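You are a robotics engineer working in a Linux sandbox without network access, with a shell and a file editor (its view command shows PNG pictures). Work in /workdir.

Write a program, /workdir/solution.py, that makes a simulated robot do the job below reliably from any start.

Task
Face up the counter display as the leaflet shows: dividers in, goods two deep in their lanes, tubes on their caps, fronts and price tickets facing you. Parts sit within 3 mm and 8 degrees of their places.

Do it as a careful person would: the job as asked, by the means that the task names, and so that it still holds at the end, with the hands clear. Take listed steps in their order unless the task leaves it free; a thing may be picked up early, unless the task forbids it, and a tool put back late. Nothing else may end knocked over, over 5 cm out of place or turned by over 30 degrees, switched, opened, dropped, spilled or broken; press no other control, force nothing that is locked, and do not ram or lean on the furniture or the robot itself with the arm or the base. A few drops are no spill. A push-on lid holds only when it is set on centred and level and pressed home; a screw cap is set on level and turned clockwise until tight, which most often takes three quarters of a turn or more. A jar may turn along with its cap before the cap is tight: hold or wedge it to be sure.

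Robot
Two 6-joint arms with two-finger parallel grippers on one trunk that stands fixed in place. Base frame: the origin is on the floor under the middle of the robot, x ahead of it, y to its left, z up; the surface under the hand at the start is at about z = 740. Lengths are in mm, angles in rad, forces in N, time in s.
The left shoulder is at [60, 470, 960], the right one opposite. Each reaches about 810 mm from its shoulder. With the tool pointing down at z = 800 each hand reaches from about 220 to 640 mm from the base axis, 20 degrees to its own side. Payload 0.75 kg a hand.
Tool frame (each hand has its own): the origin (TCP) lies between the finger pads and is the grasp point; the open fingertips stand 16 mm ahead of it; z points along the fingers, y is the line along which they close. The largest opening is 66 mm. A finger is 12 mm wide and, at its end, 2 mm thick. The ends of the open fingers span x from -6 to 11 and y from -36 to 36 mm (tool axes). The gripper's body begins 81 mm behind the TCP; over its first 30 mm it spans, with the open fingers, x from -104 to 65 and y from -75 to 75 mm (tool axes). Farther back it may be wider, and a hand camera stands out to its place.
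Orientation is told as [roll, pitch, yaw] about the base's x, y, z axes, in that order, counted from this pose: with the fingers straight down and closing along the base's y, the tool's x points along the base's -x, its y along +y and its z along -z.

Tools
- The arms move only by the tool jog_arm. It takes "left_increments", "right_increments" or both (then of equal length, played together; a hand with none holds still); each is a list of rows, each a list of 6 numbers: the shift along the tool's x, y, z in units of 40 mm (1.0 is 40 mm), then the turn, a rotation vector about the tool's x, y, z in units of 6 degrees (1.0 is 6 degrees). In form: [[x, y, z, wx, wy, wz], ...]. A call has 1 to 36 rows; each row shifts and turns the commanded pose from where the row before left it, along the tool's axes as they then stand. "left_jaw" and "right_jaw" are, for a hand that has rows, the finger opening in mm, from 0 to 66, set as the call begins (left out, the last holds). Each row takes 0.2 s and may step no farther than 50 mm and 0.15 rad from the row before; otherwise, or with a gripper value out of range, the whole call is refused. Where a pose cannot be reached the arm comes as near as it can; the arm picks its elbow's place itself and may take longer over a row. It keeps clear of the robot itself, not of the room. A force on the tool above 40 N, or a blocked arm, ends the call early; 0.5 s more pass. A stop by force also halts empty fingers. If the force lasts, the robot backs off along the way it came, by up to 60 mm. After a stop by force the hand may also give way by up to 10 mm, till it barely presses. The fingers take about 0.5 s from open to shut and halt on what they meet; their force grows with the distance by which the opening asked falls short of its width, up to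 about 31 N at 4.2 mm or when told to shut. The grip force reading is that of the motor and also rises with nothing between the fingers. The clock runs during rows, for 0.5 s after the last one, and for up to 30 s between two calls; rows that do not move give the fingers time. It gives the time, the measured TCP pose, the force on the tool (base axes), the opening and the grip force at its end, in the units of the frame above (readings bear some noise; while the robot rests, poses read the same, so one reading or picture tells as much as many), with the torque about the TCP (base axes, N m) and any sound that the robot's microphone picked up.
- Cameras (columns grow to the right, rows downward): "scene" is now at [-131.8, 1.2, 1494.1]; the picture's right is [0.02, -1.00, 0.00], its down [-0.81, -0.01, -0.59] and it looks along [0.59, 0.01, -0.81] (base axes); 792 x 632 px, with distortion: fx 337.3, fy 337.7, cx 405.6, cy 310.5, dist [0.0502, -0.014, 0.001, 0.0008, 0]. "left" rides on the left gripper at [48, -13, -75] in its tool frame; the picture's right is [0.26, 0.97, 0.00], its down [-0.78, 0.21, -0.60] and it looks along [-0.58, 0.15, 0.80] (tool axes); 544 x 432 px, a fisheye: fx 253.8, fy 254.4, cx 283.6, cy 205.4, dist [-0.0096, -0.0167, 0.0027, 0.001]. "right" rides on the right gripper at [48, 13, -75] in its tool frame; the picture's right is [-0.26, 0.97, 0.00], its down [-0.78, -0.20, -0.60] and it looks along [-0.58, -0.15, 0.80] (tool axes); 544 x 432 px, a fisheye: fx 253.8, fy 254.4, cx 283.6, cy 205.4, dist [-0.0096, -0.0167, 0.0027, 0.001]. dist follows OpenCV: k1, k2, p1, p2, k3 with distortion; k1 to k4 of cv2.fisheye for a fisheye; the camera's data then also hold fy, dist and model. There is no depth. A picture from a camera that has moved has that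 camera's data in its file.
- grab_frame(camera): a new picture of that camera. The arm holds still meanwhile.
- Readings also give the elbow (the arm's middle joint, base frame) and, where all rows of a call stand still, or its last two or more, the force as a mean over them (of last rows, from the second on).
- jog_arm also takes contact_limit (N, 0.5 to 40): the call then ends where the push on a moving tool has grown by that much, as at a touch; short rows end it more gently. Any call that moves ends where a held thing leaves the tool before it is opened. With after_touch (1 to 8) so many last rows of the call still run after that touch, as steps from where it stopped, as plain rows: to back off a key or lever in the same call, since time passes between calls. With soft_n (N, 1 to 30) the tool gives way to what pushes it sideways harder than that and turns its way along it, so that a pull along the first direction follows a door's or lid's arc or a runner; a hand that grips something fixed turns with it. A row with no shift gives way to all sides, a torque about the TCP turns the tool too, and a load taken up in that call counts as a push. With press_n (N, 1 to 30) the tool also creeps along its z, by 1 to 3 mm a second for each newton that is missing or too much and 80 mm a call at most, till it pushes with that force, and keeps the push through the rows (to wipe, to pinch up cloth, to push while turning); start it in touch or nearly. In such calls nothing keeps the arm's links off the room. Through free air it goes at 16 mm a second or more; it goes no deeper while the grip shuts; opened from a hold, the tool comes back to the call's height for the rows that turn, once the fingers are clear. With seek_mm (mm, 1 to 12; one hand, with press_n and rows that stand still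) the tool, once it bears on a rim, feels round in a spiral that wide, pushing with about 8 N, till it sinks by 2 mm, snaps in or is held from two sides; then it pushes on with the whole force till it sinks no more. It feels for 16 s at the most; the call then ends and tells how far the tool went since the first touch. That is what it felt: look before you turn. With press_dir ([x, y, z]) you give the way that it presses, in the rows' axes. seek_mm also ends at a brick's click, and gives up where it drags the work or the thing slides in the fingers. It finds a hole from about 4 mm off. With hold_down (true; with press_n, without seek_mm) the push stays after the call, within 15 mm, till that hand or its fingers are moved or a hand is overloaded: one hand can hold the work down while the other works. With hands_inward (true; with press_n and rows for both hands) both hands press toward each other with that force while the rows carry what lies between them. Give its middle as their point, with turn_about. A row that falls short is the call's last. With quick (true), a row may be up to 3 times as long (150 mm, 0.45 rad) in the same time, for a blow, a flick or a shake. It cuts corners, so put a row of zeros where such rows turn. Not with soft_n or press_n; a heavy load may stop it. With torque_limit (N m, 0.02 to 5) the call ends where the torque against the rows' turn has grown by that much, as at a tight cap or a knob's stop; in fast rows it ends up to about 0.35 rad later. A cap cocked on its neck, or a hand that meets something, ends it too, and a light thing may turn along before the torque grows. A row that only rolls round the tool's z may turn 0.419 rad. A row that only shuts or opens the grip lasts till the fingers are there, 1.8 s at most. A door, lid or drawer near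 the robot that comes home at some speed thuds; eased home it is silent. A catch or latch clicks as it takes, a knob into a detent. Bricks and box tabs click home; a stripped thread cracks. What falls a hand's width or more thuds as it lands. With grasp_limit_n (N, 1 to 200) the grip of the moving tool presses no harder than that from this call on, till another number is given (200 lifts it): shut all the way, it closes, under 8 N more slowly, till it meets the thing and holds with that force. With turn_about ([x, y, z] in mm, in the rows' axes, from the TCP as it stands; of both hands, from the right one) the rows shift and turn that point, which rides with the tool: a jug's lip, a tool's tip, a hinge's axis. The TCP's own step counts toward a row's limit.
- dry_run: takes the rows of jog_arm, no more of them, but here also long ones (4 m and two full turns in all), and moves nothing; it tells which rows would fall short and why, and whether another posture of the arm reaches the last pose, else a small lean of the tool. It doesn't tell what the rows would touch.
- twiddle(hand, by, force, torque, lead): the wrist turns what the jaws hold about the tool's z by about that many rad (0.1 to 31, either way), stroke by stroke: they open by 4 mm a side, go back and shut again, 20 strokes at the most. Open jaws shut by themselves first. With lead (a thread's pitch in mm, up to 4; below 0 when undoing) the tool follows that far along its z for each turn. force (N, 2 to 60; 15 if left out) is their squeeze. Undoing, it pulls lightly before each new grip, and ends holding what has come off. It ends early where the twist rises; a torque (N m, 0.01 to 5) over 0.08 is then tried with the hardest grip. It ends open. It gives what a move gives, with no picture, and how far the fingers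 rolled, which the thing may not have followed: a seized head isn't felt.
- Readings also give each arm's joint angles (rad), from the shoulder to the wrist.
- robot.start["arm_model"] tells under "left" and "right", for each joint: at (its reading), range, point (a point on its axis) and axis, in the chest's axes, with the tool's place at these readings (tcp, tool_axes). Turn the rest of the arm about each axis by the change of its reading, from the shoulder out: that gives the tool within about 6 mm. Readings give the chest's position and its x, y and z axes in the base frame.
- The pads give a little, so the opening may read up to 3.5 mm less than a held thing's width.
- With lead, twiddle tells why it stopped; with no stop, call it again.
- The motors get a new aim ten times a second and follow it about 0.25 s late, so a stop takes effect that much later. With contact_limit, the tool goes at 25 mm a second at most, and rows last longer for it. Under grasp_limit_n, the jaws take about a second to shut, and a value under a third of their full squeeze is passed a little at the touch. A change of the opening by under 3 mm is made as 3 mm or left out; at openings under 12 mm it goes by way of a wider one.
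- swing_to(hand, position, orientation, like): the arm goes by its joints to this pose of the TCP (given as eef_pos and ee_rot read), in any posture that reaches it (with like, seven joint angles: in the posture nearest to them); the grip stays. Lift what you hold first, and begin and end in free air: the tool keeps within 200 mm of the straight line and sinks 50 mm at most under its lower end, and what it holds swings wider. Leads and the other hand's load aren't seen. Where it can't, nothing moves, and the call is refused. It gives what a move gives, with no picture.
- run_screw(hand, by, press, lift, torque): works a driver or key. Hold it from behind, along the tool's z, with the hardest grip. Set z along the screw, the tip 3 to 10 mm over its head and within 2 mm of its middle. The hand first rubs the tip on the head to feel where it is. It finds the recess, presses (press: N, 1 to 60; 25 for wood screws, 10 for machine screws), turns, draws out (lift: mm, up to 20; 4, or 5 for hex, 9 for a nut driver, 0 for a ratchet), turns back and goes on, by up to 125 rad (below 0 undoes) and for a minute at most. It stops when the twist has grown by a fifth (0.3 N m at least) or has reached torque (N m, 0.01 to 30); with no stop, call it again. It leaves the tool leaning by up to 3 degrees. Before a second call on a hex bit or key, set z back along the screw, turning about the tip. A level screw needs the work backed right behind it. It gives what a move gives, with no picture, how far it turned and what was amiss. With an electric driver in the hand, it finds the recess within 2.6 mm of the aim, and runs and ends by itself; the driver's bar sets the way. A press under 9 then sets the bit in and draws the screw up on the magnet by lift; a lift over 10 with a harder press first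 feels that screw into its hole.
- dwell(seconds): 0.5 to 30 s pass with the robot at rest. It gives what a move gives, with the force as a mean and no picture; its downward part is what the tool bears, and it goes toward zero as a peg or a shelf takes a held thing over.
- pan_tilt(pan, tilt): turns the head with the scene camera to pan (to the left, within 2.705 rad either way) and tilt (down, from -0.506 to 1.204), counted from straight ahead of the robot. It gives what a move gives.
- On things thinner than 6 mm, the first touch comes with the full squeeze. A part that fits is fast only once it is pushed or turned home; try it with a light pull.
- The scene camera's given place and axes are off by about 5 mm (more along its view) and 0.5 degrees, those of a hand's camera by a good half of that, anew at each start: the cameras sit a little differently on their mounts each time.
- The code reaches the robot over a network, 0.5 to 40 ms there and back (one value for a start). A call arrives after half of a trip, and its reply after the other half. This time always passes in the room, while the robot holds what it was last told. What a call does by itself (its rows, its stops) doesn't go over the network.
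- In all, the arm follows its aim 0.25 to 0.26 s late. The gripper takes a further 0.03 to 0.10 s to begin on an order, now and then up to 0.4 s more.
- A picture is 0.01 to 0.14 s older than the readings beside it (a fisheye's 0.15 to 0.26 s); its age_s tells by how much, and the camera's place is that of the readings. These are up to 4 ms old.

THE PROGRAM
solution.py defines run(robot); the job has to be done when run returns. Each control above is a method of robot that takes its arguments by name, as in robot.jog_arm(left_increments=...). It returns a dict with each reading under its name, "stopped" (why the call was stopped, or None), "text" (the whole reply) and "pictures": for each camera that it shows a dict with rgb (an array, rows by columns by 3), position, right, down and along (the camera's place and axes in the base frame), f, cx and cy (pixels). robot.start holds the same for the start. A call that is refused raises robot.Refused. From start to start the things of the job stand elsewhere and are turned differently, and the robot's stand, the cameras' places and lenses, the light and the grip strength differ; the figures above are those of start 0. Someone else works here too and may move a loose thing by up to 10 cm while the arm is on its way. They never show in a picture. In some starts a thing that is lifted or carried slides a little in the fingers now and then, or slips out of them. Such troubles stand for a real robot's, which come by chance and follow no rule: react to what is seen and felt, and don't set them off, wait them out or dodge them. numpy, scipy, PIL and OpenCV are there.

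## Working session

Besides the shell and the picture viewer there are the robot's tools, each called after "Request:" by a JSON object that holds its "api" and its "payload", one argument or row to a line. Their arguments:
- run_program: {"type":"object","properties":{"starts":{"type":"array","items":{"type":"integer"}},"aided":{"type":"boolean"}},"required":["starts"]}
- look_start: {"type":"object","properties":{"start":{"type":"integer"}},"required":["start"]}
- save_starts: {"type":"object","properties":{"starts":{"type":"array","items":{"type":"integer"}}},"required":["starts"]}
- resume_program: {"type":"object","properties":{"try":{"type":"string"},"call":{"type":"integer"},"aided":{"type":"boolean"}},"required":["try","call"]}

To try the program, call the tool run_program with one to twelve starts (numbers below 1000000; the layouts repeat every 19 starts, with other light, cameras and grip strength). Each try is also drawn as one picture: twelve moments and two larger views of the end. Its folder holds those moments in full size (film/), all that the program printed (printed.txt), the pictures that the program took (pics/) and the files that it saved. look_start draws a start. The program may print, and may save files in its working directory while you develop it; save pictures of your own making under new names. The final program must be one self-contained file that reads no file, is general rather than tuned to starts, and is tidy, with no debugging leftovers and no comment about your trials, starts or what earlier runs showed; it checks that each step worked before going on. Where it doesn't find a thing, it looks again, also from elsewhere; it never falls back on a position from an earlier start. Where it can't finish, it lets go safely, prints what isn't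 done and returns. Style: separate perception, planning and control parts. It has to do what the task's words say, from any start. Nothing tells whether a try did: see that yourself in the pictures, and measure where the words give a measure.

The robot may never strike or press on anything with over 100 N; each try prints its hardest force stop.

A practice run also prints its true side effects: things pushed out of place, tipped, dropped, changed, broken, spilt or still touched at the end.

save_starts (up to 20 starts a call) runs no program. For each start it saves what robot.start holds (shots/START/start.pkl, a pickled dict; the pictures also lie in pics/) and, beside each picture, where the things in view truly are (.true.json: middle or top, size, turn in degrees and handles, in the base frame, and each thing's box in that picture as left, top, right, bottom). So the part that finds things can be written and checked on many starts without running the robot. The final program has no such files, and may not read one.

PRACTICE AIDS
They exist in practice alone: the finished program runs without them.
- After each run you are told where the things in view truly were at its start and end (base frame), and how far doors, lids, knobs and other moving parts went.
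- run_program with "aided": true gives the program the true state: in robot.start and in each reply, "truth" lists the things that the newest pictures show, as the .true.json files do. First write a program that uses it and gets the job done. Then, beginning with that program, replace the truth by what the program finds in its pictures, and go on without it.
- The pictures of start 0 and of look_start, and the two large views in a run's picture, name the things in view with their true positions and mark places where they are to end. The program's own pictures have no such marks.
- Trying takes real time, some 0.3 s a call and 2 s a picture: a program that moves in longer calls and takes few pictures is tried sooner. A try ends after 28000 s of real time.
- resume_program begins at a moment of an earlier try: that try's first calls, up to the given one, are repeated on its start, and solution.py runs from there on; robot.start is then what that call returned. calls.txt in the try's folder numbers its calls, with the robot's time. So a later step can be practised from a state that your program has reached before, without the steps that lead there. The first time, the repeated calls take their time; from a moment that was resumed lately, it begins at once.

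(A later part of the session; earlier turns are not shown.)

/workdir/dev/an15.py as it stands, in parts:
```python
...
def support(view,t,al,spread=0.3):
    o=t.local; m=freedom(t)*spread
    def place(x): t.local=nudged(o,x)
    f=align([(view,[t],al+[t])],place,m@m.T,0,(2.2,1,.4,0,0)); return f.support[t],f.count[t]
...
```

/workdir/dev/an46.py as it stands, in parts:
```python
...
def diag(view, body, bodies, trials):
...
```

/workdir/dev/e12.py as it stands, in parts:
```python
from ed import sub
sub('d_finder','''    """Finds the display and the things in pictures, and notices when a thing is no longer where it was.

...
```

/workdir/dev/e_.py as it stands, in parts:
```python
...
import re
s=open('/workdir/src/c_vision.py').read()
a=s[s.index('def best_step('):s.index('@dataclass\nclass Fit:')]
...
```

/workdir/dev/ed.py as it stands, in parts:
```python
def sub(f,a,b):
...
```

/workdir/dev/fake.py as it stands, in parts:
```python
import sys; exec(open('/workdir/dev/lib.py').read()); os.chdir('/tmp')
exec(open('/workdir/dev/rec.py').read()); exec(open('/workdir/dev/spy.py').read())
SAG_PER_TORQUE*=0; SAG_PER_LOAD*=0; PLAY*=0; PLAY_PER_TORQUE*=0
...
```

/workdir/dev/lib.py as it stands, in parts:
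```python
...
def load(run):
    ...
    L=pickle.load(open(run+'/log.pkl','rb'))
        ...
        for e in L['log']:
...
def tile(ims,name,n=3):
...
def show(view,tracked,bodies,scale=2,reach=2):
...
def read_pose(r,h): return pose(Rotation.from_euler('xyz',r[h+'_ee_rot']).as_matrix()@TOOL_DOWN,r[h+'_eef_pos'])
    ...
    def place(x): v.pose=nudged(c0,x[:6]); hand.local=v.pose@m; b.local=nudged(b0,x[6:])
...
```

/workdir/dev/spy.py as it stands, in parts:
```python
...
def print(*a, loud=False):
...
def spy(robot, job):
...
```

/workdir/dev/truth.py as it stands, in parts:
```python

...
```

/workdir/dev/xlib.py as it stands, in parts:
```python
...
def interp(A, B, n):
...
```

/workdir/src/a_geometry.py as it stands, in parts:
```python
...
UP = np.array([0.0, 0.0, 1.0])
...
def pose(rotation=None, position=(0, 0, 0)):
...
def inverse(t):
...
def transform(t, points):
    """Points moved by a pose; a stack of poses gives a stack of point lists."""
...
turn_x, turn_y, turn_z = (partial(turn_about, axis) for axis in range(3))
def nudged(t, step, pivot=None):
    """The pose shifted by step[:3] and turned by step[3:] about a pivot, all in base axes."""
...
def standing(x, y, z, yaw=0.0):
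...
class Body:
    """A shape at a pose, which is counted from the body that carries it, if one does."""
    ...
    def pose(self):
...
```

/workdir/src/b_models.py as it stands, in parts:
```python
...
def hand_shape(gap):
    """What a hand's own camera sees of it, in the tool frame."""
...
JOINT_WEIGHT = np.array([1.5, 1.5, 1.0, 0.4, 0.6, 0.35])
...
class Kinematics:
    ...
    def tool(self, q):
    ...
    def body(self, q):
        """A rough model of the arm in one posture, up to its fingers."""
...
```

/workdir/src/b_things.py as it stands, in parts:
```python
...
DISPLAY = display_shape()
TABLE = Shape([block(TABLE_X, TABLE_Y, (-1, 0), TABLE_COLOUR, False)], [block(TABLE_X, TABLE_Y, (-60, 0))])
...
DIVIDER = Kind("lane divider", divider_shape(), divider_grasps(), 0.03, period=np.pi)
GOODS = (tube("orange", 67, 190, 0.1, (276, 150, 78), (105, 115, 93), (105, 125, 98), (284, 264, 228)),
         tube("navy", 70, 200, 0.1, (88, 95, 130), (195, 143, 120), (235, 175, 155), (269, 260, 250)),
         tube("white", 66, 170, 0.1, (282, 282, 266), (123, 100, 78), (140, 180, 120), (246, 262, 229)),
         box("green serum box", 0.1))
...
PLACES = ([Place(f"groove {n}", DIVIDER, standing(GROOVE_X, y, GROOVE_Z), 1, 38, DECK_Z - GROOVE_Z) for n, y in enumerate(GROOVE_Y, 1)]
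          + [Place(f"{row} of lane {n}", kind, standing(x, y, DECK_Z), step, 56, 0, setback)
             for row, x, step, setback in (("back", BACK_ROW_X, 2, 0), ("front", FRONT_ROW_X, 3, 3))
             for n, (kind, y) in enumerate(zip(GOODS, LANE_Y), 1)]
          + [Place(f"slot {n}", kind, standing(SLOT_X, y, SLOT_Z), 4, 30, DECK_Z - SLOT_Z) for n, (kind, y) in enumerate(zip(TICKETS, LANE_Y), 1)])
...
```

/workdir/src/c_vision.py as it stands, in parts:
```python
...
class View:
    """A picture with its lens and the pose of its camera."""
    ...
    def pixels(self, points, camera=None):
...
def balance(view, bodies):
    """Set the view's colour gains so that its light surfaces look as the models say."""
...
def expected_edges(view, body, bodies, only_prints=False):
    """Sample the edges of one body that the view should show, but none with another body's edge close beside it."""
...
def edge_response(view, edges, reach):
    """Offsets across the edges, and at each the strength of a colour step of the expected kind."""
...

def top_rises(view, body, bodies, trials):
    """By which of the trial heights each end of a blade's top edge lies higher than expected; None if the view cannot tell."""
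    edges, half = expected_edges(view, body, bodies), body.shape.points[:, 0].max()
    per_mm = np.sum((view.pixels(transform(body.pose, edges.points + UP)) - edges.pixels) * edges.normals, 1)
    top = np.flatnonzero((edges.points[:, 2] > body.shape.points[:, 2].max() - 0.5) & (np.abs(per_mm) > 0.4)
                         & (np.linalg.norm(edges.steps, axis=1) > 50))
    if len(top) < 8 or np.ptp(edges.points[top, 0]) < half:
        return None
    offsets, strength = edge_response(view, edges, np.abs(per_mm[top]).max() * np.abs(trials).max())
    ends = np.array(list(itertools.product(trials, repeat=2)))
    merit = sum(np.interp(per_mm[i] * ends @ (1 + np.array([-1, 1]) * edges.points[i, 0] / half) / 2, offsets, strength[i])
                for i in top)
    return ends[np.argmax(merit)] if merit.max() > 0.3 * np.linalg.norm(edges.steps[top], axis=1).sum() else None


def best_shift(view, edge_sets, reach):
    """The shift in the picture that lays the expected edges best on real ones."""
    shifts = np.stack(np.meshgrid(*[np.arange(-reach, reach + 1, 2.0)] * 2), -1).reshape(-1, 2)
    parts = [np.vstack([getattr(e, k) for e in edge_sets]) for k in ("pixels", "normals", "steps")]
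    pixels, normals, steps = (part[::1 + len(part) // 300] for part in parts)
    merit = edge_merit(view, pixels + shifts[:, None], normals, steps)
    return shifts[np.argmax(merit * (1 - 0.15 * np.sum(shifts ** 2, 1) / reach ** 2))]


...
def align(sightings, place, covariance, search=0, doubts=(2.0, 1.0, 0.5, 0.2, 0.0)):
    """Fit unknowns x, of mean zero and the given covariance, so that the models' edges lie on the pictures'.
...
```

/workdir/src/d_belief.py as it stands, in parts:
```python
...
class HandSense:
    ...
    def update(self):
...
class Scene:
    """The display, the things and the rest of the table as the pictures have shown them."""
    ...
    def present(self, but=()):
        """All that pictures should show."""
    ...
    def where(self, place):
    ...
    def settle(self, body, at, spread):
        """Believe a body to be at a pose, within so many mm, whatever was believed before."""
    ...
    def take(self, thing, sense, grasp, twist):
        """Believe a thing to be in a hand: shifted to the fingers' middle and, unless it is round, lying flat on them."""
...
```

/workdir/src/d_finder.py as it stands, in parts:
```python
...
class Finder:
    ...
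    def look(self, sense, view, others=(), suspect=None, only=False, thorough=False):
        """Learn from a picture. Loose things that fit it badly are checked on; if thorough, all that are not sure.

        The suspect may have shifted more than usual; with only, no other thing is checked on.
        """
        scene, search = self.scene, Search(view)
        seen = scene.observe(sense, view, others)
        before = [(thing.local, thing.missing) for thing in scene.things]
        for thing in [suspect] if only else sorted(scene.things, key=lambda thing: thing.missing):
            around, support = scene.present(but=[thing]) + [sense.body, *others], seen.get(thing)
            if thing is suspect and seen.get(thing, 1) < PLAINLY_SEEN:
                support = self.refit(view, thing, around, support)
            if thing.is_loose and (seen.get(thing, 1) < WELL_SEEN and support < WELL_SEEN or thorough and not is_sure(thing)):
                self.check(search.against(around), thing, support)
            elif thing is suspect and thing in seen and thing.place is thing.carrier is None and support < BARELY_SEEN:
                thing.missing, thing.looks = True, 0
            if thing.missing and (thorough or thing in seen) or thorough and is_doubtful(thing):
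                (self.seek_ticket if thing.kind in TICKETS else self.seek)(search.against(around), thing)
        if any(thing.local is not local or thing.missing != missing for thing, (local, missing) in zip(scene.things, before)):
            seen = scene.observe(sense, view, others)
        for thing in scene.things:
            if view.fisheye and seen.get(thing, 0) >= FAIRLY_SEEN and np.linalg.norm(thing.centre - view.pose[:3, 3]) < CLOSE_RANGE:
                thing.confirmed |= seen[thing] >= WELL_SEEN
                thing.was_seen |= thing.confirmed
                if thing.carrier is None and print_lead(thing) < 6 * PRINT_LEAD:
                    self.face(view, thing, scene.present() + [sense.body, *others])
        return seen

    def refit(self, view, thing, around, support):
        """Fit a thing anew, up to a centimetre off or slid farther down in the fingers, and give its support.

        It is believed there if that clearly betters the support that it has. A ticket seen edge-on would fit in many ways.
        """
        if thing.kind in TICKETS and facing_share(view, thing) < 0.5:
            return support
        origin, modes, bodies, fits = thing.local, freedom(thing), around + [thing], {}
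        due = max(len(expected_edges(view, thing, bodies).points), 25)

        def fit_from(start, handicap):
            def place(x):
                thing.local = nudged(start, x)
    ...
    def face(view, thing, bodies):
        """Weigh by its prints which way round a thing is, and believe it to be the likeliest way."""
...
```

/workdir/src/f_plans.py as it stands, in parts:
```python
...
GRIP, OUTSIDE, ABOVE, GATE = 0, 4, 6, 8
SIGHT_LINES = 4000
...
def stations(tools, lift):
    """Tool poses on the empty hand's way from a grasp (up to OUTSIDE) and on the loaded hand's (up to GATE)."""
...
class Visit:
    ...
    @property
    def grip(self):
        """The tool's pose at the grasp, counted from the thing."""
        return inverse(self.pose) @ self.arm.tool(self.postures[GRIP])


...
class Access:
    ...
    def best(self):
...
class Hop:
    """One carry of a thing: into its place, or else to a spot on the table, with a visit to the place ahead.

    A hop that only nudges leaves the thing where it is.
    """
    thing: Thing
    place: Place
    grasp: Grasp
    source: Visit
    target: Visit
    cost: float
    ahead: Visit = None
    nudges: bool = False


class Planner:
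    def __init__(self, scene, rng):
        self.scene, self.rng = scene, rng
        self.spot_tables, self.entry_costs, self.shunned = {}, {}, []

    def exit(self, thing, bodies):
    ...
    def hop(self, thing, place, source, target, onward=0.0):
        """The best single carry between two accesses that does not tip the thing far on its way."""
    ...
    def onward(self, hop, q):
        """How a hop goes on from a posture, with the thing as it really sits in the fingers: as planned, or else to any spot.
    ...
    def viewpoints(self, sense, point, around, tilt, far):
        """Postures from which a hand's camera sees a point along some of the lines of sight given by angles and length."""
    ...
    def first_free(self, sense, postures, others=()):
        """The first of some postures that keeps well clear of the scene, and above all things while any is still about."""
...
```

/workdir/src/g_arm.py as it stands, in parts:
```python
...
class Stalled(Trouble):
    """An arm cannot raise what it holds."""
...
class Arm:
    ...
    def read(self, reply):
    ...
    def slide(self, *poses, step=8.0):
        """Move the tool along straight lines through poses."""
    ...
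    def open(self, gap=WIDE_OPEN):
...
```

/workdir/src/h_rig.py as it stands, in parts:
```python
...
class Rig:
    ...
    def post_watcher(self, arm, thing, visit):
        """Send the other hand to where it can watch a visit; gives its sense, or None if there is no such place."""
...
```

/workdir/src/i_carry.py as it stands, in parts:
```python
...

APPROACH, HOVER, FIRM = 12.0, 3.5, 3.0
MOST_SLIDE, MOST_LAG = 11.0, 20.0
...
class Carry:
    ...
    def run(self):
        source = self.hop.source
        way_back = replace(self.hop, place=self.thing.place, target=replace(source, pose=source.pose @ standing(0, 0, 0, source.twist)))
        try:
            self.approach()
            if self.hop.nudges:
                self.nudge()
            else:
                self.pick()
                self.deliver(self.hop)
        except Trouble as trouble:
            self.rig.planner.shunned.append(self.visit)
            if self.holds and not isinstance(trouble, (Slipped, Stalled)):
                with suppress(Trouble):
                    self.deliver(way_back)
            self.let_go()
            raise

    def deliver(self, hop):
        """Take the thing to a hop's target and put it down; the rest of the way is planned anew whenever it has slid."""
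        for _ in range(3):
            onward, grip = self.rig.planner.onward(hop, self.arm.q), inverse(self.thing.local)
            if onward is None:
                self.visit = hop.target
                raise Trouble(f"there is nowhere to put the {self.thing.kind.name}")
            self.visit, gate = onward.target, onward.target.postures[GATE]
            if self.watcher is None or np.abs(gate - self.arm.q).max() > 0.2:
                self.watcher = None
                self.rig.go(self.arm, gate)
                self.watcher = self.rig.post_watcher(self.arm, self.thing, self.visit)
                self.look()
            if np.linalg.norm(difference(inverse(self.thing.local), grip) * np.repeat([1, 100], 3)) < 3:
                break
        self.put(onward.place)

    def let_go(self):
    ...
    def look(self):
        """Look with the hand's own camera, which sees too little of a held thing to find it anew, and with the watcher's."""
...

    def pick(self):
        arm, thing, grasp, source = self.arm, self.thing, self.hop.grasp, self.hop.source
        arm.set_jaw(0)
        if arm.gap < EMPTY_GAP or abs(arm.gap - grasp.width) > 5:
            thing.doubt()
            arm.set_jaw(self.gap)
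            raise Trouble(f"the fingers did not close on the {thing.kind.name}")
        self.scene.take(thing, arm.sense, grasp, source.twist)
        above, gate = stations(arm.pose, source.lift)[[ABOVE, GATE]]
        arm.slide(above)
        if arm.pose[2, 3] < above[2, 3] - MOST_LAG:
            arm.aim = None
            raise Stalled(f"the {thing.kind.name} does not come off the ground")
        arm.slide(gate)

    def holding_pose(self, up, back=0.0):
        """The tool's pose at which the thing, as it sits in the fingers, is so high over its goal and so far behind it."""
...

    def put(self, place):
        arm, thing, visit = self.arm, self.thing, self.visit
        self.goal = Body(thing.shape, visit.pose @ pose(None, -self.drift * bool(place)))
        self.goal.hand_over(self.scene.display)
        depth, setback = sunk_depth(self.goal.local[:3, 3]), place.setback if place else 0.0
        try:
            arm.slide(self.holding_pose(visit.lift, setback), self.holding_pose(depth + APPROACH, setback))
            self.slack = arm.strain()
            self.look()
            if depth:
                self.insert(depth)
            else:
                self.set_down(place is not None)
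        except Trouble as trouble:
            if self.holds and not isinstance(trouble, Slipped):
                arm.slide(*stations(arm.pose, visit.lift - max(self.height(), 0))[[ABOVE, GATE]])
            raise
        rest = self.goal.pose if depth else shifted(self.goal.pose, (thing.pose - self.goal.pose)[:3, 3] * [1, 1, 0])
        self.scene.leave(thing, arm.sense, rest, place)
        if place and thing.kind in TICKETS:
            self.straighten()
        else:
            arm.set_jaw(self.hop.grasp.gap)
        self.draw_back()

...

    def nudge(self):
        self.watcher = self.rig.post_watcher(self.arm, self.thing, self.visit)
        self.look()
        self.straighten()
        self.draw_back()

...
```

```bash
cd /workdir && cat dev/lib.py dev/spy.py dev/bx.sh dev/ed.py
```

```text
import glob, pickle, json, time, os
for _f in sorted(glob.glob('/workdir/src/*.py')): exec(compile(open(_f).read(), _f, 'exec'))
np.set_printoptions(precision=2, suppress=True, linewidth=170)
def load(run):
    run=glob.glob(f'/workdir/runs/{run:03d}_*')[0] if isinstance(run,int) else run if run[0]=='/' else '/workdir/runs/'+run
    L=pickle.load(open(run+'/log.pkl','rb'))
    if os.path.exists(run+'/pics.bin'):
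        mm=np.memmap(run+'/pics.bin',np.uint8,'r')
        for e in L['log']:
            for p in e.get('reply',{}).get('pictures',{}).values(): at,sh=p['rgb']; p['rgb']=mm[at:at+np.prod(sh)].reshape(sh)
    return L
def tile(ims,name,n=3):
    ims=list(ims)
    while len(ims)%n: ims.append(np.zeros_like(ims[0]))
    cv2.imwrite('/workdir/v/'+name,np.vstack([np.hstack(ims[i:i+n]) for i in range(0,len(ims),n)]))
def overlay(view,sets,scale=2):
    im=cv2.resize(np.clip(view.rgb[:,:,::-1]*view.gain[::-1],0,255).astype(np.uint8),None,fx=scale,fy=scale,interpolation=cv2.INTER_CUBIC)
    for e in sets:
        px=view.pixels(transform(e.body.pose,e.points))
        for i,p in enumerate(px):
            c=(0,255,255)
            if e.found is not None:
                r=abs((p-e.found[i])@e.normals[i]); c=(0,220,0) if r<1.2*e.noise[i] and e.weight[i]>.3 else (0,0,255) if e.weight[i]>.3 else (255,0,255)
            cv2.circle(im,tuple(np.rint(((p+.5)*scale-.5)*8).astype(int)),8,c,-1,cv2.LINE_AA,3)
    return im
def show(view,tracked,bodies,scale=2,reach=2):
    sets=[expected_edges(view,b,bodies) for b in tracked]
    for e in sets: match_edges(view,e,reach*e.noise)
    return overlay(view,sets,scale)
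def read_pose(r,h): return pose(Rotation.from_euler('xyz',r[h+'_ee_rot']).as_matrix()@TOOL_DOWN,r[h+'_eef_pos'])
def upright(view,at,fov=60,size=(260,400),im=None):
    eye=view.pose[:3,3]; z=unit(np.array(at)-eye); x=unit(np.cross(z,UP)); y=np.cross(z,x); f=size[1]/2/np.tan(fov*DEG/2)
    u,v=np.meshgrid(np.arange(size[0])-size[0]/2,np.arange(size[1])-size[1]/2)
    px=view.pixels(eye+u[...,None]*x+v[...,None]*y+f*z)
    return np.clip(view.sample(px)[:,:,::-1],0,255).astype(np.uint8).copy()
fm=lambda v,k=1:' '.join('%6.1f'%(x*k) for x in v)
exec(open('/workdir/dev/truth.py').read())
def replay(L,call):
    n=[n for n in L['notes'] if n['kind']=='pic' and n['call']==call][0]
    v=View(L['log'][call-1]['reply']['pictures'][n['hand']]); v.pose=n['camera']; v.gain=n['gain']
    B=[Body(DISPLAY,n['display'])]+[Body(KINDS[k].shape,p) for k,p,m in n['things'] if not m]
    al=B+[Body(TABLE,n['display'])]+([Body(hand_shape(round(n['gap'])),n['tool'])] if n['hand']!='scene' else [])
    for h,(q,g) in n.get('arms',{}).items():
        if h!=n['hand']: al=[Kinematics(h).body(q),Body(hand_shape(round(g)),Kinematics(h).tool(q))]+al
    return v,B,al
def pics(run,calls,n=3,scale=1,name='a.png',dots=True):
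    L=load(run); ims=[]
    for c in calls:
        v,B,al=replay(L,c); im=show(v,B if dots else [],al,scale); im=cv2.resize(im,(int(544*scale),int(432*scale))); cv2.putText(im,str(c),(4,22),0,.7,(0,255,255),2); ims.append(im)
    tile(ims,name,n)
def calls(run,a,b):
    L=load(run)
    for i in range(a,b+1):
        e=L['log'][i-1]; r=e.get('reply',{}); h=e['kw'].get('hand') or e['kw'].get('camera') or [k for k in e['kw'] if 'incr' in k][0].split('_')[0]
        if e['name']=='grab_frame': print(i,'pic'); continue
        if not r: print(i,e); continue
        print(i,e['name'][:5],h[0],len(e['kw'].get(h+'_increments',[])),e['kw'].get(h+'_jaw',''),'pos',fm(r[h+'_eef_pos']),'rot',fm(r[h+'_ee_rot'],57.3),'F',fm(r[h+'_force']),'gap',r[h+'_finger_gap'],r[h+'_grasp_force'],r['stopped'] or '',r.get('sound',''))
def truth_at(L,call):
    tr=[]
    for e in L['log'][:call][::-1]:
        if 'reply' in e and e['name']=='grab_frame': return e['reply']['truth']
def single(L,call,name,near,spread=3,fix=None):
    v,B,al=replay(L,call); D=B[0]; b=min([b for b in B if b.shape is KINDS[name].shape],key=lambda b:np.linalg.norm((inverse(D.pose)@b.pose)[:2,3]-near[:2]))
    c0=v.pose; b0=D.pose@standing(*near); hand=al[-1]; m=inverse(c0)@hand.pose
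    if fix: fix(B)
    def place(x): v.pose=nudged(c0,x[:6]); hand.local=v.pose@m; b.local=nudged(b0,x[6:])
    f=align([(v,[D,b],al)],place,np.diag(np.r_[1.5,1.5,1.5,.005,.005,.005,RESTING*spread]**2),0,(2,1,.4,0,0))
    return f,v,b,D,al
def plot(series,size=(320,260),title=''):
    im=np.full((size[1],size[0],3),255,np.uint8); P=np.vstack([np.c_[x,y] for x,y in series]); lo,hi=P.min(0),P.max(0); sp=np.maximum(hi-lo,1e-6); lo=lo-.08*sp; sp=sp*1.16
    to=lambda p:np.rint(np.c_[(p[:,0]-lo[0])/sp[0]*size[0],size[1]-(p[:,1]-lo[1])/sp[1]*size[1]]).astype(np.int32)
    for k in (0,1):
        st=10**np.floor(np.log10(sp[k]/3)); st*=[1,2,5][int(np.searchsorted([2,5],sp[k]/3/st))]
        for v in np.arange(np.ceil(lo[k]/st),(lo[k]+sp[k])/st)*st:
            p=np.array([lo,lo+sp]); p[:,k]=v; a,b=to(p); cv2.line(im,tuple(a),tuple(b),(220,220,220)); cv2.putText(im,'%g'%round(v,4),(int(a[0])+1,int(a[1])-2),0,.35,(90,90,90))
    for (x,y),c in zip(series,[(200,0,0),(0,0,220),(0,150,0),(0,140,220),(160,0,160),(0,0,0)]*5):
        p=to(np.c_[x,y]); cv2.polylines(im,[p],False,c,1,cv2.LINE_AA)
        for q in p: cv2.circle(im,tuple(q),2,c,-1)
    cv2.putText(im,title,(60,14),0,.5,(0,0,0)); cv2.rectangle(im,(0,0),size,(0,0,0)); return im
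def frames(s):
    L=load(glob.glob('/workdir/runs/01[45]_start%d'%s)[0]); return L,[(e['kw']['camera'],e['reply']) for e in L['log'] if e['name']=='grab_frame']
def events(run,thr=3):
    """truth changes of things that are far from both hands"""
    L=load('/workdir/runs/'+run); prev={}; tcp={h:np.array(L['start'][h+'_eef_pos']) for h in SIDES}; gap={h:66 for h in SIDES}; jaw=dict(gap); last=[]
    known=[dict(t) for t in L['start']['truth']]
    for i,e in enumerate(L['log'],1):
        r=e.get('reply',{})
        for h in SIDES:
            if h+'_eef_pos' in r: tcp[h]=np.array(r[h+'_eef_pos'])
            jaw[h]=e['kw'].get(h+'_jaw',jaw[h])
        if r.get('sound'): print(i,'SOUND',r['sound'])
        todo=[]; free=list(known)
        for t in r.get('truth',[]):
            m=[k for k in free if k['name']==t['name'] and np.linalg.norm(np.subtract(k['centre'],t['centre']))<thr and abs(k['tilt']-t['tilt'])<4 and abs(wrap(k['yaw']-t['yaw'],360))<5]
            if m: free=[k for k in free if k is not m[0]]
            else: todo.append(t)
        for t in todo:
            m=[k for k in free if k['name']==t['name']]
            if not m: known.append(dict(t)); continue
            k=min(m,key=lambda k:np.linalg.norm(np.subtract(k['centre'],t['centre']))-1e3*k.get('held',0))
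            held=any(jaw[h]==0 and np.linalg.norm(tcp[h]-t['centre'])<115 for h in SIDES)
            if not held and not k.get('held'): print(i,e['name'][:4],t['name'],k['centre'],k['yaw'],k['tilt'],'->',t['centre'],t['yaw'],t['tilt'],'| tcp',*[np.round(tcp[h]) for h in SIDES])
            k.update(t); k['held']=held
    return L
def full(L,n):
    v,B,al=replay(L,n['call']); lf=[t for t in L['start'].get('truth',[])+[t for e in L['log'][:60] for t in e.get('reply',{}).get('truth',[])] if t['name']=='leaflet']
    return v,B,al+[Body(CARTONS,n['display']),ROBOT_BASE]+[Body(LEAFLET,true_pose(t)) for t in lf[:1]]
def scene_at(L,call):
    n=[n for n in L['notes'] if n['kind']=='pic' and n['call']<=call][-1]; v,B,al=full(L,n)
    sc=Scene(); sc.display.local=n['display']; sc.backdrop+=[a for a in al if a.shape is LEAFLET]
    for t,(k,p,m) in zip(sc.things,n['things']):
        t.local=p; t.missing=m; t.confirmed=True
        for pl in PLACES:
            if pl.kind is t.kind and np.linalg.norm(sc.where(pl)[:3,3]-p[:3,3])<8: t.place=pl
    for h in sc.hands: h.motors=n['arms'][h.name][0]; h.update()
    return sc


import time, traceback, builtins, resource
SPY = open('spy.txt', 'w')
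MOST_CALLS = 1700
class Budget(BaseException): pass
def print(*a, loud=False):
    builtins.print(*a, file=SPY, flush=True)
    if loud or not str(a[0]).startswith(('  ', 'HOP')): builtins.print(*[str(x)[:700 if str(a[0]) == 'CRASH' else 150] for x in a])
def fm(v, k=1): return ' '.join('%.1f' % (x * k) for x in v)
def last(robot): return next((e['reply'] for e in robot.log[::-1] if 't' in e.get('reply', {})), robot.start)
def short(b): return ''.join(w[0] for w in b.kind.name.split()) if isinstance(b, Thing) else 'D'
def describe(sc, hop):
    g = hop.grasp.pose; z = g[:3, 2]; goal = inverse(sc.display.pose) @ hop.target.pose
    return '%-18s %s -> %-16s (%4.0f %4.0f %4.0f) %s h%3.0f tilt %2.0f az %3.0f lift %.0f tw %.0f lean %.0f cost %.1f' % (hop.thing.kind.name, np.round(hop.thing.pose[:2, 3]), hop.place.name if hop.place else 'spot', *goal[:2, 3], yaw_of(goal) / DEG, hop.source.arm.hand[0], g[2, 3], np.arccos(-z[2]) / DEG, np.arctan2(-g[0, 1], g[1, 1]) / DEG % 180, hop.source.lift, hop.source.twist / DEG, tilt_of(goal) / DEG, hop.cost)
def truth_of(robot, scene, thing):
    """true foot (display frame), yaw, tilt"""
    if 'truth' not in robot.start: return None
    b = [t for t in robot.start['truth'] if t['name'] == 'blue price ticket'][0]['centre']; origin = np.array([b[0], 50 * round((b[1] - 42.5) / 50), 740])
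    truth = next((e['reply']['truth'] for e in robot.log[::-1] if e['name'] == 'grab_frame' and 'truth' in e.get('reply', {})), [])
    mine = transform(inverse(scene.display.pose), thing.centre); tr = [t for t in truth if t['name'] == thing.kind.name]
    if not tr: return None
    t = min(tr, key=lambda t: np.linalg.norm(t['centre'] - origin - mine)); yaw = (t['yaw'] + 90) * DEG
    return t['centre'] - origin + 1.4 * thing.kind.round * np.array([np.cos(yaw), np.sin(yaw), 0]), yaw, t['tilt']
def truth_error(robot, scene, thing):
    t = truth_of(robot, scene, thing)
    if t is None: return ''
    local = inverse(scene.display.pose) @ thing.pose
    return 'err %s yaw %.1f tilt %s/%.1f' % (fm(transform(local, thing.shape.centre) - t[0]), wrap(yaw_of(local) - t[1], thing.kind.period) / DEG, t[2], tilt_of(thing.pose) / DEG)
def placed_text(robot, scene, thing):
    off = inverse(scene.where(thing.place)) @ thing.pose; t = truth_of(robot, scene, thing)
    text = 'believed %s %.0f/%.0f' % (fm(off[:3, 3]), wrap(yaw_of(off), thing.kind.period) / DEG, tilt_of(off) / DEG)
    if t: text += ' true %s %.0f/%s' % (fm(t[0] - transform(thing.place.local, thing.shape.centre)), wrap(t[1], thing.kind.period) / DEG, t[2])
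    return text
def spy(robot, job):
    rig, scene = job.rig, job.scene; look = rig.finder.look; state = dict(focus=None, troubles=0, hops=0)
    def watched(sense, view, *a, **k):
        if len(robot.log) > MOST_CALLS: raise Budget
        t0 = time.time(); before = sense.body.pose; was = [(t.missing, t.centre, t.pose) for t in scene.things]; seen = look(sense, view, *a, **k); d = difference(sense.body.pose, before); f = state['focus']
        robot.note(kind='pic', hand=sense.name, camera=view.pose, gain=view.gain, tool=sense.body.pose, gap=rig.arms[sense.name].gap if sense.name in SIDES else 0, arms={a.hand: (a.q, a.gap) for a in rig.arms.values()}, display=scene.display.pose, things=[(t.kind.name, t.pose, t.missing) for t in scene.things], seen={scene.things.index(b) if b in scene.things else -1: v for b, v in seen.items()})
        extra = ''
        if f is not None and sense.name != 'scene':
            extra = truth_error(robot, scene, f) + ' at %s' % fm((inverse(scene.display.pose) @ f.pose)[:3, 3])
            if f.carrier is not None:
                g = state['grasp']; e = difference(f.local, inverse(g.pose)); extra += ' in hand %s|%s' % (fm(transform(f.local, g.pose[:3, 3])), fm(e[3:], 1 / DEG))
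        for t, (m, c, p) in zip(scene.things, was):
            if not m and np.linalg.norm(difference(p, t.pose)[3:]) > .5: extra += ' [%s TURN %.0f]' % (short(t), np.linalg.norm(difference(p, t.pose)[3:]) / DEG)
            if t.missing != m and (len(robot.log) > 30 or t.missing): extra += ' [%s %s]' % (short(t), 'LOST' if t.missing else 'found')
            elif not m and np.linalg.norm(t.centre - c) > 5: extra += ' [%s JUMP %.0f]' % (short(t), np.linalg.norm(t.centre - c))
        print('  #%d %s d %.1f/%.1f [%s] %s %.1fs' % (len(robot.log), sense.name[0], np.linalg.norm(d[:3]), np.linalg.norm(d[3:]) / DEG, ' '.join('%s%s%.0f' % ('*' if b is f else '', short(b), 100 * v) for b, v in seen.items() if b is f or v < .5 or b is scene.display), extra, time.time() - t0))
        return seen
    rig.finder.look = watched
    run, pick, touch, check = Carry.run, Carry.pick, Carry.touch_down, Job.check
    def my_run(c):
        state.update(focus=c.thing, grasp=c.hop.grasp, hops=state['hops'] + 1)
        print('HOP #%d t=%.0f' % (len(robot.log), last(robot)['t']), describe(scene, c.hop)); robot.note(kind='hop', text=describe(scene, c.hop))
        try: run(c)
        except Trouble as e:
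            print('  TROUBLE #%d' % len(robot.log), e); state['troubles'] += 1
            if state['troubles'] > 10: raise Budget
            raise
        finally: state['focus'] = None; robot.save()
        if c.thing.place: print('  PLACED', placed_text(robot, scene, c.thing))
        elif c.hop.place: print('  DIVERTED')
    def my_pick(c):
        pick(c); print('  holds: gap %.1f (width %.1f) grip %.1f' % (c.arm.gap, c.hop.grasp.width, last(robot)[c.arm.hand + '_grasp_force']))
    def my_touch(c):
        n, p = len(robot.log), c.pressure(); touch(c); print('  touch: pressure %.1f -> %.1f in %d, height %.1f off %s' % (p, c.pressure(), len(robot.log) - n, c.height(), fm(c.thing.pose[:2, 3] - c.goal.pose[:2, 3])))
    post = rig.post_watcher
    def my_post(arm, thing, visit):
        t0 = time.time(); w = post(arm, thing, visit)
        if w is None: print('  NO WATCHER')
        else:
            e = (w.body.pose @ w.mount)[:3, 3] - transform(visit.pose, thing.shape.centre)
            print('  watcher far %.0f az %.0f elev %.0f across %.2f' % (np.linalg.norm(e), np.arctan2(-e[1], -e[0]) / DEG, np.arcsin(unit(e)[2]) / DEG, abs(unit(e) @ visit.arm.tool(visit.postures[GRIP])[:3, 1])))
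        return w
    rig.post_watcher = my_post
    def my_check(j, step):
        ok = check(j, step); print('  CHECK step', step, ok)
        for t in sorted([t for t in scene.things if t.place and (t.place.step == step or step == 4)], key=lambda t: PLACES.index(t.place)): print('   ', t.place.name, placed_text(robot, scene, t))
        return ok
    Carry.run, Carry.pick, Carry.touch_down, Job.check = my_run, my_pick, my_touch, my_check
    return state
_run, _init = run, Job.__init__
def run(robot):
    robot = Recorder(robot); t0 = time.time(); states = []
    def init(job, r): _init(job, r); states.append(spy(robot, job))
    Job.__init__ = init
    try: _run(robot)
    except Budget: print('BUDGET')
    except Exception: print('CRASH', traceback.format_exc()[-700:])
    finally:
        print('END calls %d hops %d t %.0f real %.0f cpu %.0f MB %d' % (len(robot.log), states[0]['hops'], last(robot)['t'], time.time() - t0, time.process_time(), resource.getrusage(0).ru_maxrss >> 10)); robot.save()
#!/bin/bash
cd /workdir; cat src/*.py dev/rec.py "${@/#/dev/}" > solution.py
def sub(f,a,b):
    f='/workdir/'+(f if '.' in f else 'src/'+f+'.py'); s=open(f).read(); assert s.count(a)==1,(f,a,s.count(a)); open(f,'w').write(s.replace(a,b))
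```

```bash
cd /workdir && cat > dev/an47.py <<'EOF'
import sys; exec(open('/workdir/dev/lib.py').read())
run,x0,y0=sys.argv[1],*map(float,sys.argv[2:4])
D=Body(DISPLAY,standing(x0,y0,740))
def view_of(f):
    p=json.load(open(f[:-4]+'.json')); p['rgb']=cv2.imread(f)[:,:,::-1]; return View(p)
ims=[]
for n in map(int,sys.argv[4:]):
    f=glob.glob(f'/workdir/runs/{run}/pics/{n:03d}_*.png')[0]
    v=view_of(f); c0=v.pose
    T=[Body(p.kind.shape,D.pose@p.local) for p in PLACES if p.step==1]
    al=[D,Body(TABLE,D.pose),Body(hand_shape(66),c0)]+T
    sg=-1 if 'left' in f else 1
    mount=pose(np.c_[[-.26*sg,.97,0],[-.78,-.2*sg,-.6],[-.58,-.15*sg,.8]],(48,13*sg,-75)); al[2].local=c0@np.linalg.inv(mount)
    balance(v,al); best=None
    for s in (50,0):
        def pl(x): v.pose=nudged(c0,x); al[2].local=v.pose@np.linalg.inv(mount)
        ft=align([(v,[D],al)],pl,np.diag(np.r_[12,12,12,.04,.04,.04]**2),s,(1,.6,.3,.15,.1,0,0))
        if best is None or ft.support[D]>best[0]: best=(ft.support[D],v.pose)
    v.pose=best[1]; al[2].local=v.pose@np.linalg.inv(mount)
    c=v.pixels(T[1].centre); s=5
    for dots in ([],[D]+T):
        im=show(v,dots,al,s); x,y=np.clip((c*s).astype(int)-400,0,[544*s-800,432*s-800]); ims.append(im[y:y+800,x:x+800])
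tile(ims,'a.png',2)
EOF
export OMP_NUM_THREADS=1 OPENBLAS_NUM_THREADS=1; python dev/an47.py 039_start109 358 100 284 207
```

```text
(no output)
```

View /workdir/v/a.png

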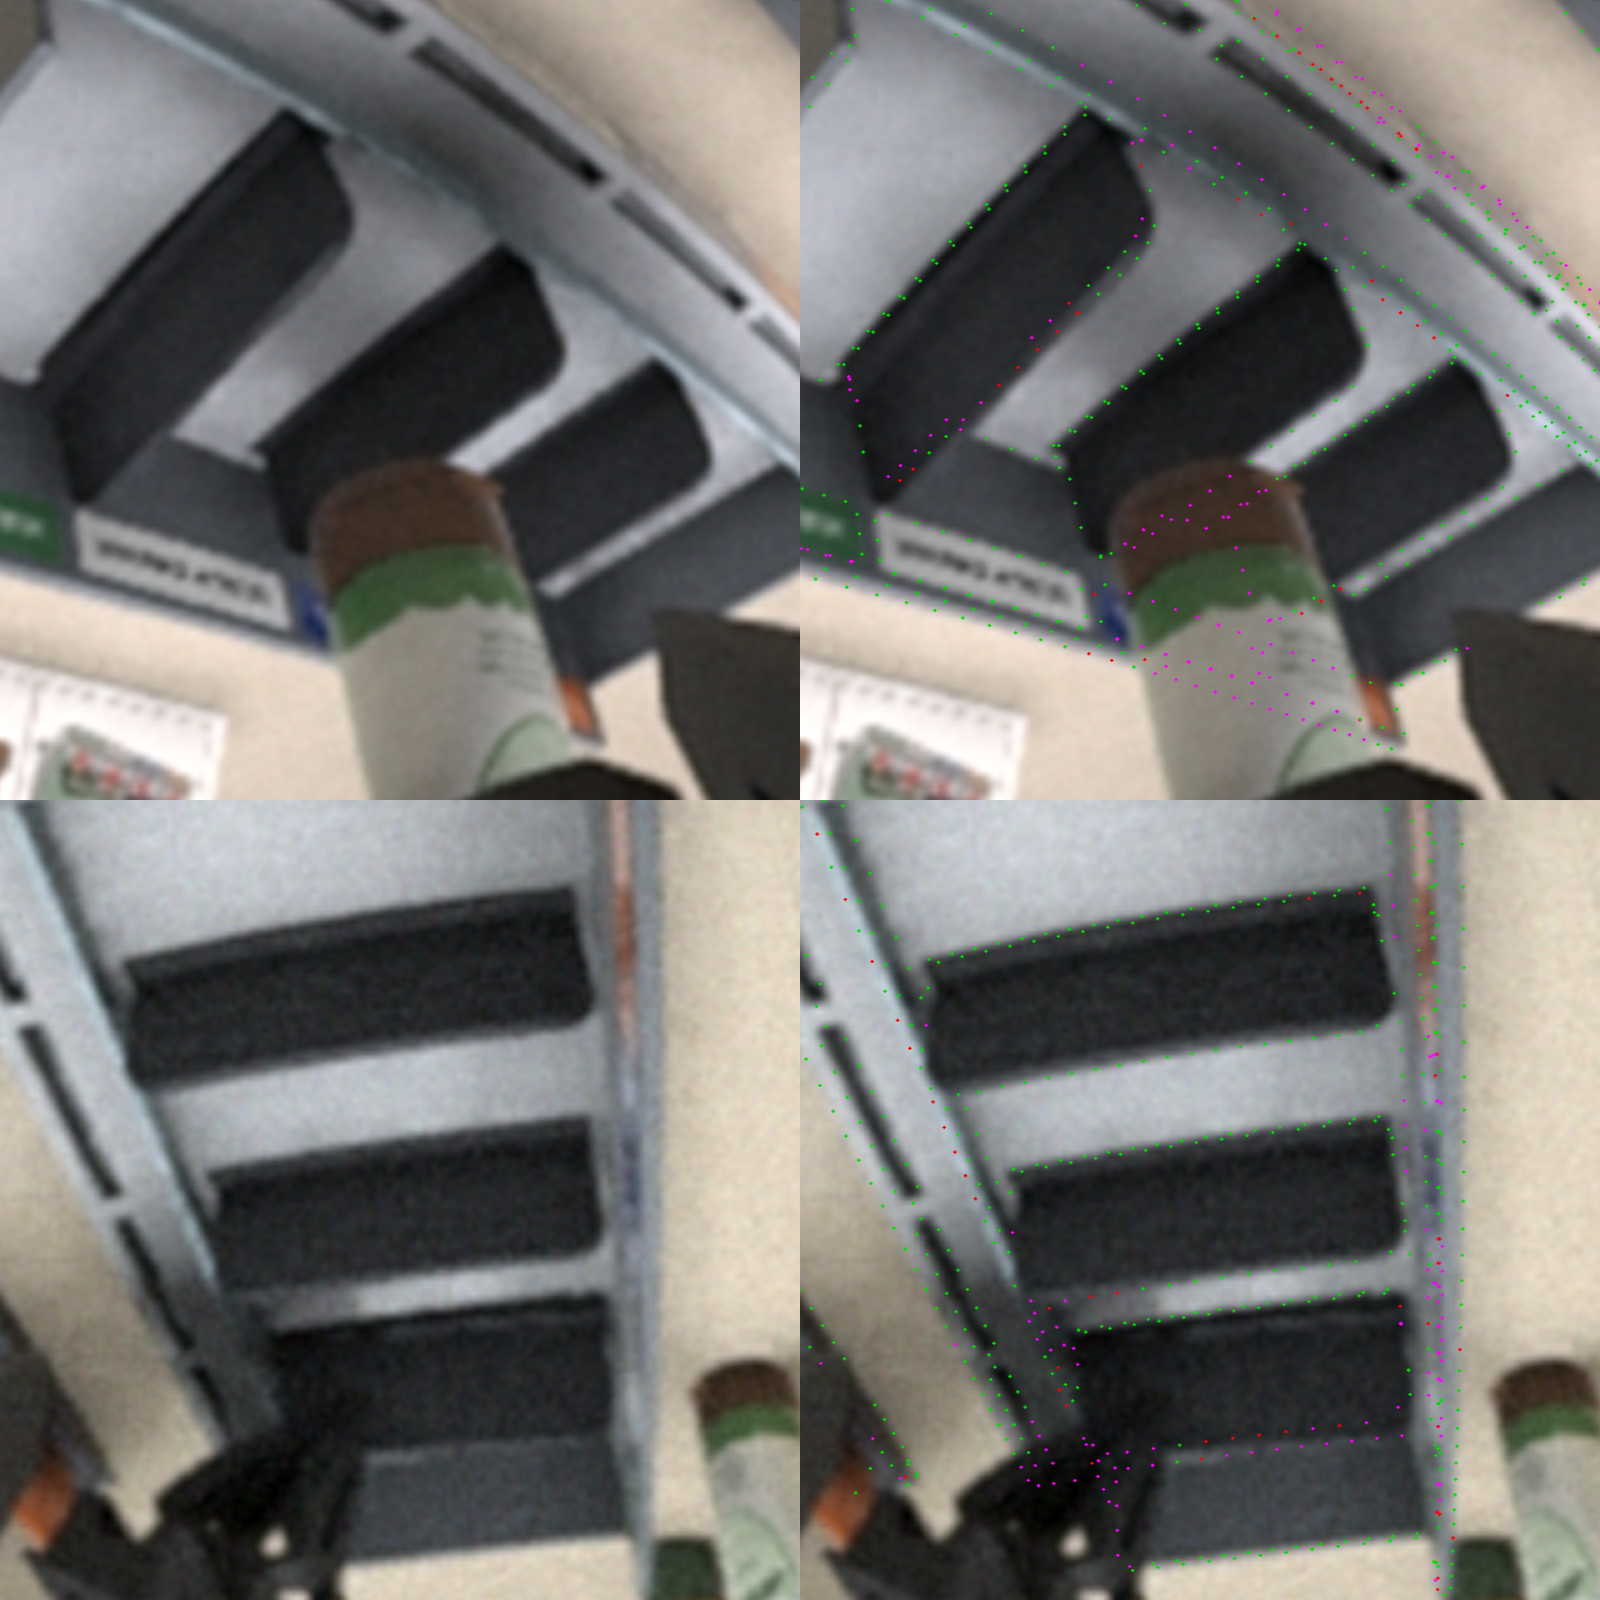

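```bash
cd /workdir && cat > /tmp/e1.py <<'EOF'
from ed import sub
import re
s=open('/workdir/src/c_vision.py').read()
a=s.index('def top_rises'); b=s.index('def best_shift')
s=s[:a]+'''def top_rises(view, body, bodies):
    """How much higher than expected the front and back ends of a blade's top edge lie; None if the view cannot tell."""
    edges, eye = expected_edges(view, body, bodies), transform(inverse(body.pose), view.pose[:3, 3])
    (half, _, height), sizes = body.shape.points.max(0), np.linalg.norm(edges.steps, axis=1)
    per_mm = np.sum((view.pixels(transform(body.pose, edges.points + UP)) - edges.pixels) * edges.normals, 1)
    top = np.flatnonzero((edges.points[:, 2] > height - 0.5) & (edges.points[:, 1] * eye[1] < 0))
    if np.sum(sizes[top] > 50) < 7 or np.ptp(edges.points[top, 0]) < half or np.abs(per_mm[top]).mean() < 0.4:
        return None
    ends = np.array(list(itertools.product(range(-4, 14), repeat=2)))
    offsets, strength = edge_response(view, edges, np.abs(per_mm[top]).max() * ends.max())
    merit = sum(np.interp(per_mm[i] * ends @ (1 + np.array([-1, 1]) * edges.points[i, 0] / half) / 2, offsets, strength[i]) for i in top)
    return ends[np.argmax(merit)] if merit.max() > 0.18 * sizes[top].sum() else None


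'''+s[b:]
open('/workdir/src/c_vision.py','w').write(s)

sub('d_finder','''                    self.face(view, thing, scene.present() + [sense.body, *others])
        return seen
''','''                    self.face(view, thing, scene.present() + [sense.body, *others])
        placed = [thing for thing in scene.things if thing.place]
        if thorough and all(thing.kind is DIVIDER for thing in placed):
            for thing in placed:
                self.check_seat(view, thing, scene.present(but=[thing]) + [sense.body, *others])
        return seen

    def check_seat(self, view, thing, around):
        """Notice from its top edge when a divider rests with one end on the deck instead of in its groove."""
        seated, depth = Body(thing.shape, self.scene.where(thing.place)), thing.place.depth
        rises = top_rises(view, seated, around + [seated])
        if rises is not None and rises.max() >= 0.4 * depth and np.ptp(rises) >= 0.3 * depth:
            end, length = np.sign(rises[1] - rises[0]), np.ptp(thing.shape.points[:, 0])
            self.scene.settle(thing, seated.pose @ pose(turn_y(-end * depth / length), (3.5 * end, 0, depth / 2)), 0.5)
''')

sub('f_plans','''    ahead: Visit = None
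    nudges: bool = False
''','''    ahead: Visit = None
    nudges: bool = False

    @property
    def is_slight(self):
        """Whether goods only have to be shifted a little where they stand."""
        apart = np.linalg.norm((self.target.pose - self.source.pose)[:3, 3])
        return self.thing.kind in GOODS and apart < 8 and np.abs(self.target.postures - self.source.postures)[GRIP].max() < 0.3
''')

sub('i_carry','''APPROACH, HOVER, FIRM = 12.0, 3.5, 3.0''','''LEAST_LIFT, APPROACH, HOVER, FIRM = 19.0, 12.0, 3.5, 3.0''')
sub('i_carry','''                self.nudge()
            else:
                self.pick()
''','''                self.nudge()
            elif self.hop.is_slight:
                self.shift()
            else:
                self.grip()
                self.lift()
''')
sub('i_carry','''        self.put(onward.place)
''','''        self.put(onward.place, self.visit.lift)
''')
sub('i_carry','''    def pick(self):
        arm, thing, grasp, source = self.arm, self.thing, self.hop.grasp, self.hop.source
''','''    def grip(self):
        arm, thing, grasp = self.arm, self.thing, self.hop.grasp
''')
sub('i_carry','''        self.scene.take(thing, arm.sense, grasp, source.twist)
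        above, gate = stations(arm.pose, source.lift)[[ABOVE, GATE]]
''','''        self.scene.take(thing, arm.sense, grasp, self.hop.source.twist)

    def lift(self):
        arm = self.arm
        above, gate = stations(arm.pose, self.hop.source.lift)[[ABOVE, GATE]]
''')
sub('i_carry','''            raise Stalled(f"the {thing.kind.name} does not come off the ground")''','''            raise Stalled(f"the {self.thing.kind.name} does not come off the ground")''')
sub('i_carry','''    def put(self, place):
        arm, thing, visit''','''    def put(self, place, height):
        """Bring the thing down from a height over its goal, let it go and draw back."""
        arm, thing, visit''')
sub('i_carry','''arm.slide(self.holding_pose(visit.lift, setback), self''','''arm.slide(self.holding_pose(height, setback), self''')
sub('i_carry','''    def nudge(self):
''','''    def shift(self):
        """Set goods right without taking them out of their lane."""
        self.watcher = self.rig.post_watcher(self.arm, self.thing, self.hop.target)
        self.look()
        self.grip()
        self.visit = self.hop.target
        self.put(self.hop.place, LEAST_LIFT)

    def nudge(self):
''')
s=open('/workdir/dev/spy.py').read()
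s=s.replace('Carry.pick','Carry.grip'); open('/workdir/dev/spy.py','w').write(s)
EOF
PYTHONPATH=dev python /tmp/e1.py && cat > dev/an48.py <<'EOF'
import sys; exec(open('/workdir/dev/lib.py').read())
st=pickle.load(open('/workdir/shots/7/start.pkl','rb'))
lo,hi,dist=map(float,sys.argv[1:4])
def vantage(self, sense, point, distance=280.0, azimuth=None):
    draw = partial(self.rng.uniform, size=SIGHT_LINES)
    around = azimuth + draw(-0.4, 0.4)
    q, eyes = self.viewpoints(sense, point, around, draw(lo,hi), draw(0.75, 1.7) * distance)
    cost = np.linalg.norm((q - sense.q) * JOINT_WEIGHT, axis=-1) + 2 * np.abs(np.linalg.norm(eyes - point, axis=1) / distance - 1)
    return self.first_free(sense, q[np.argsort(cost)])
for x0 in (358,408):
  for y0 in (-100,0,100):
    sc=Scene(); sc.display.local=standing(x0,y0,740); pl=Planner(sc,np.random.default_rng(int(x0+y0)))
    for h in sc.hands:
        h.mount=inverse(read_pose(st,h.name))@View(st['pictures'][h.name]).pose; h.motors=np.array([-0.6,-0.6,1.9,0,1.5,0]); h.update()
    T=[Body(DIVIDER.shape,sc.where(p)) for p in PLACES[:3]]
    for az in (-1.57,1.57):
        s='%d %4d az%5.2f'%(x0,y0,az)
        for h in sc.hands:
            pt=transform(sc.display.pose,(168,0,60)); q=vantage(pl,h,pt,dist,az)
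            if q is None: s+=' | %s none'%h.name[0]+' '*40; continue
            v=View(st['pictures'][h.name]); v.pose=h.model.tool(q)@h.mount; e=v.pose[:3,3]-pt
            s+=' | %s e %4.0f %4.0f %4.0f '%(h.name[0],*e)
            for t in T:
                al=[sc.display,sc.table,Body(hand_shape(66),h.model.tool(q))]+T
                ed=expected_edges(v,t,al); eye=transform(inverse(t.pose),v.pose[:3,3])
                pm=np.sum((v.pixels(transform(t.pose,ed.points+UP))-ed.pixels)*ed.normals,1); top=(ed.points[:,2]>54.5)&(ed.points[:,1]*eye[1]<0)
                s+=' %.2f/%2d'%(np.abs(pm[top]).mean() if top.any() else 0,(np.linalg.norm(ed.steps[top],axis=1)>50).sum())
        print(s,flush=True)
EOF
export OMP_NUM_THREADS=1 OPENBLAS_NUM_THREADS=1; (python dev/an48.py 0.55 0.95 300 > /tmp/a1.txt 2>&1 & python dev/an48.py 0.75 1.0 300 > /tmp/a2.txt 2>&1; wait); cat /tmp/a1.txt; echo; cat /tmp/a2.txt
```

```text
358 -100 az-1.57 | l e  -56  225  297  0.37/14 0.44/13 0.44/11 | r none                                        
358 -100 az 1.57 | l none                                         | r e  -71 -196  292  0.45/13 0.42/13 0.32/15
358    0 az-1.57 | l e  -45  198  290  0.34/14 0.43/14 0.45/12 | r none                                        
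358    0 az 1.57 | l none                                         | r e  -71 -196  287  0.46/12 0.43/13 0.33/15
358  100 az-1.57 | l e  -93  223  290  0.37/12 0.44/11 0.44/10 | r none                                        
358  100 az 1.57 | l none                                         | r e  -96 -245  289  0.44/11 0.44/10 0.40/12
408 -100 az-1.57 | l e  -79  209  288  0.35/13 0.44/11 0.45/10 | r none                                        
408 -100 az 1.57 | l none                                         | r e  -64 -223  299  0.44/12 0.43/13 0.36/14
408    0 az-1.57 | l e  -63  181  282  0.32/16 0.44/13 0.47/12 | r none                                        
408    0 az 1.57 | l none                                         | r e  -85 -219  293  0.44/11 0.43/11 0.36/13
408  100 az-1.57 | l e  -71  235  293  0.39/14 0.45/13 0.45/11 | r none                                        
408  100 az 1.57 | l none                                         | r e  -51 -235  275  0.48/11 0.49/13 0.43/15

358 -100 az-1.57 | l e  -75  284  290  0.43/13 0.45/11 0.44/10 | r none                                        
358 -100 az 1.57 | l none                                         | r e -135 -329  234  0.46/ 0 0.49/ 0 0.53/10
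358    0 az-1.57 | l e -114  302  302  0.41/11 0.43/10 0.41/ 8 | r none                                        
358    0 az 1.57 | l none                                         | r e -105 -252  237  0.51/ 9 0.54/11 0.52/13
358  100 az-1.57 | l e  -88  263  238  0.54/13 0.55/12 0.51/ 9 | r none                                        
358  100 az 1.57 | l none                                         | r e -104 -259  281  0.45/ 9 0.46/10 0.42/11
408 -100 az-1.57 | l e -116  291  313  0.38/10 0.41/10 0.40/ 8 | r none                                        
408 -100 az 1.57 | l none                                         | r e -103 -294  302  0.42/ 8 0.43/ 9 0.41/10
408    0 az-1.57 | l e  -56  254  273  0.46/14 0.49/13 0.47/10 | r none                                        
408    0 az 1.57 | l none                                         | r e -104 -295  316  0.40/ 8 0.41/10 0.39/10
408  100 az-1.57 | l e  -48  257  278  0.45/14 0.49/12 0.47/10 | r none                                        
408  100 az 1.57 | l none                                         | r e -115 -340  293  0.41/ 7 0.43/ 8 0.44/ 9
```

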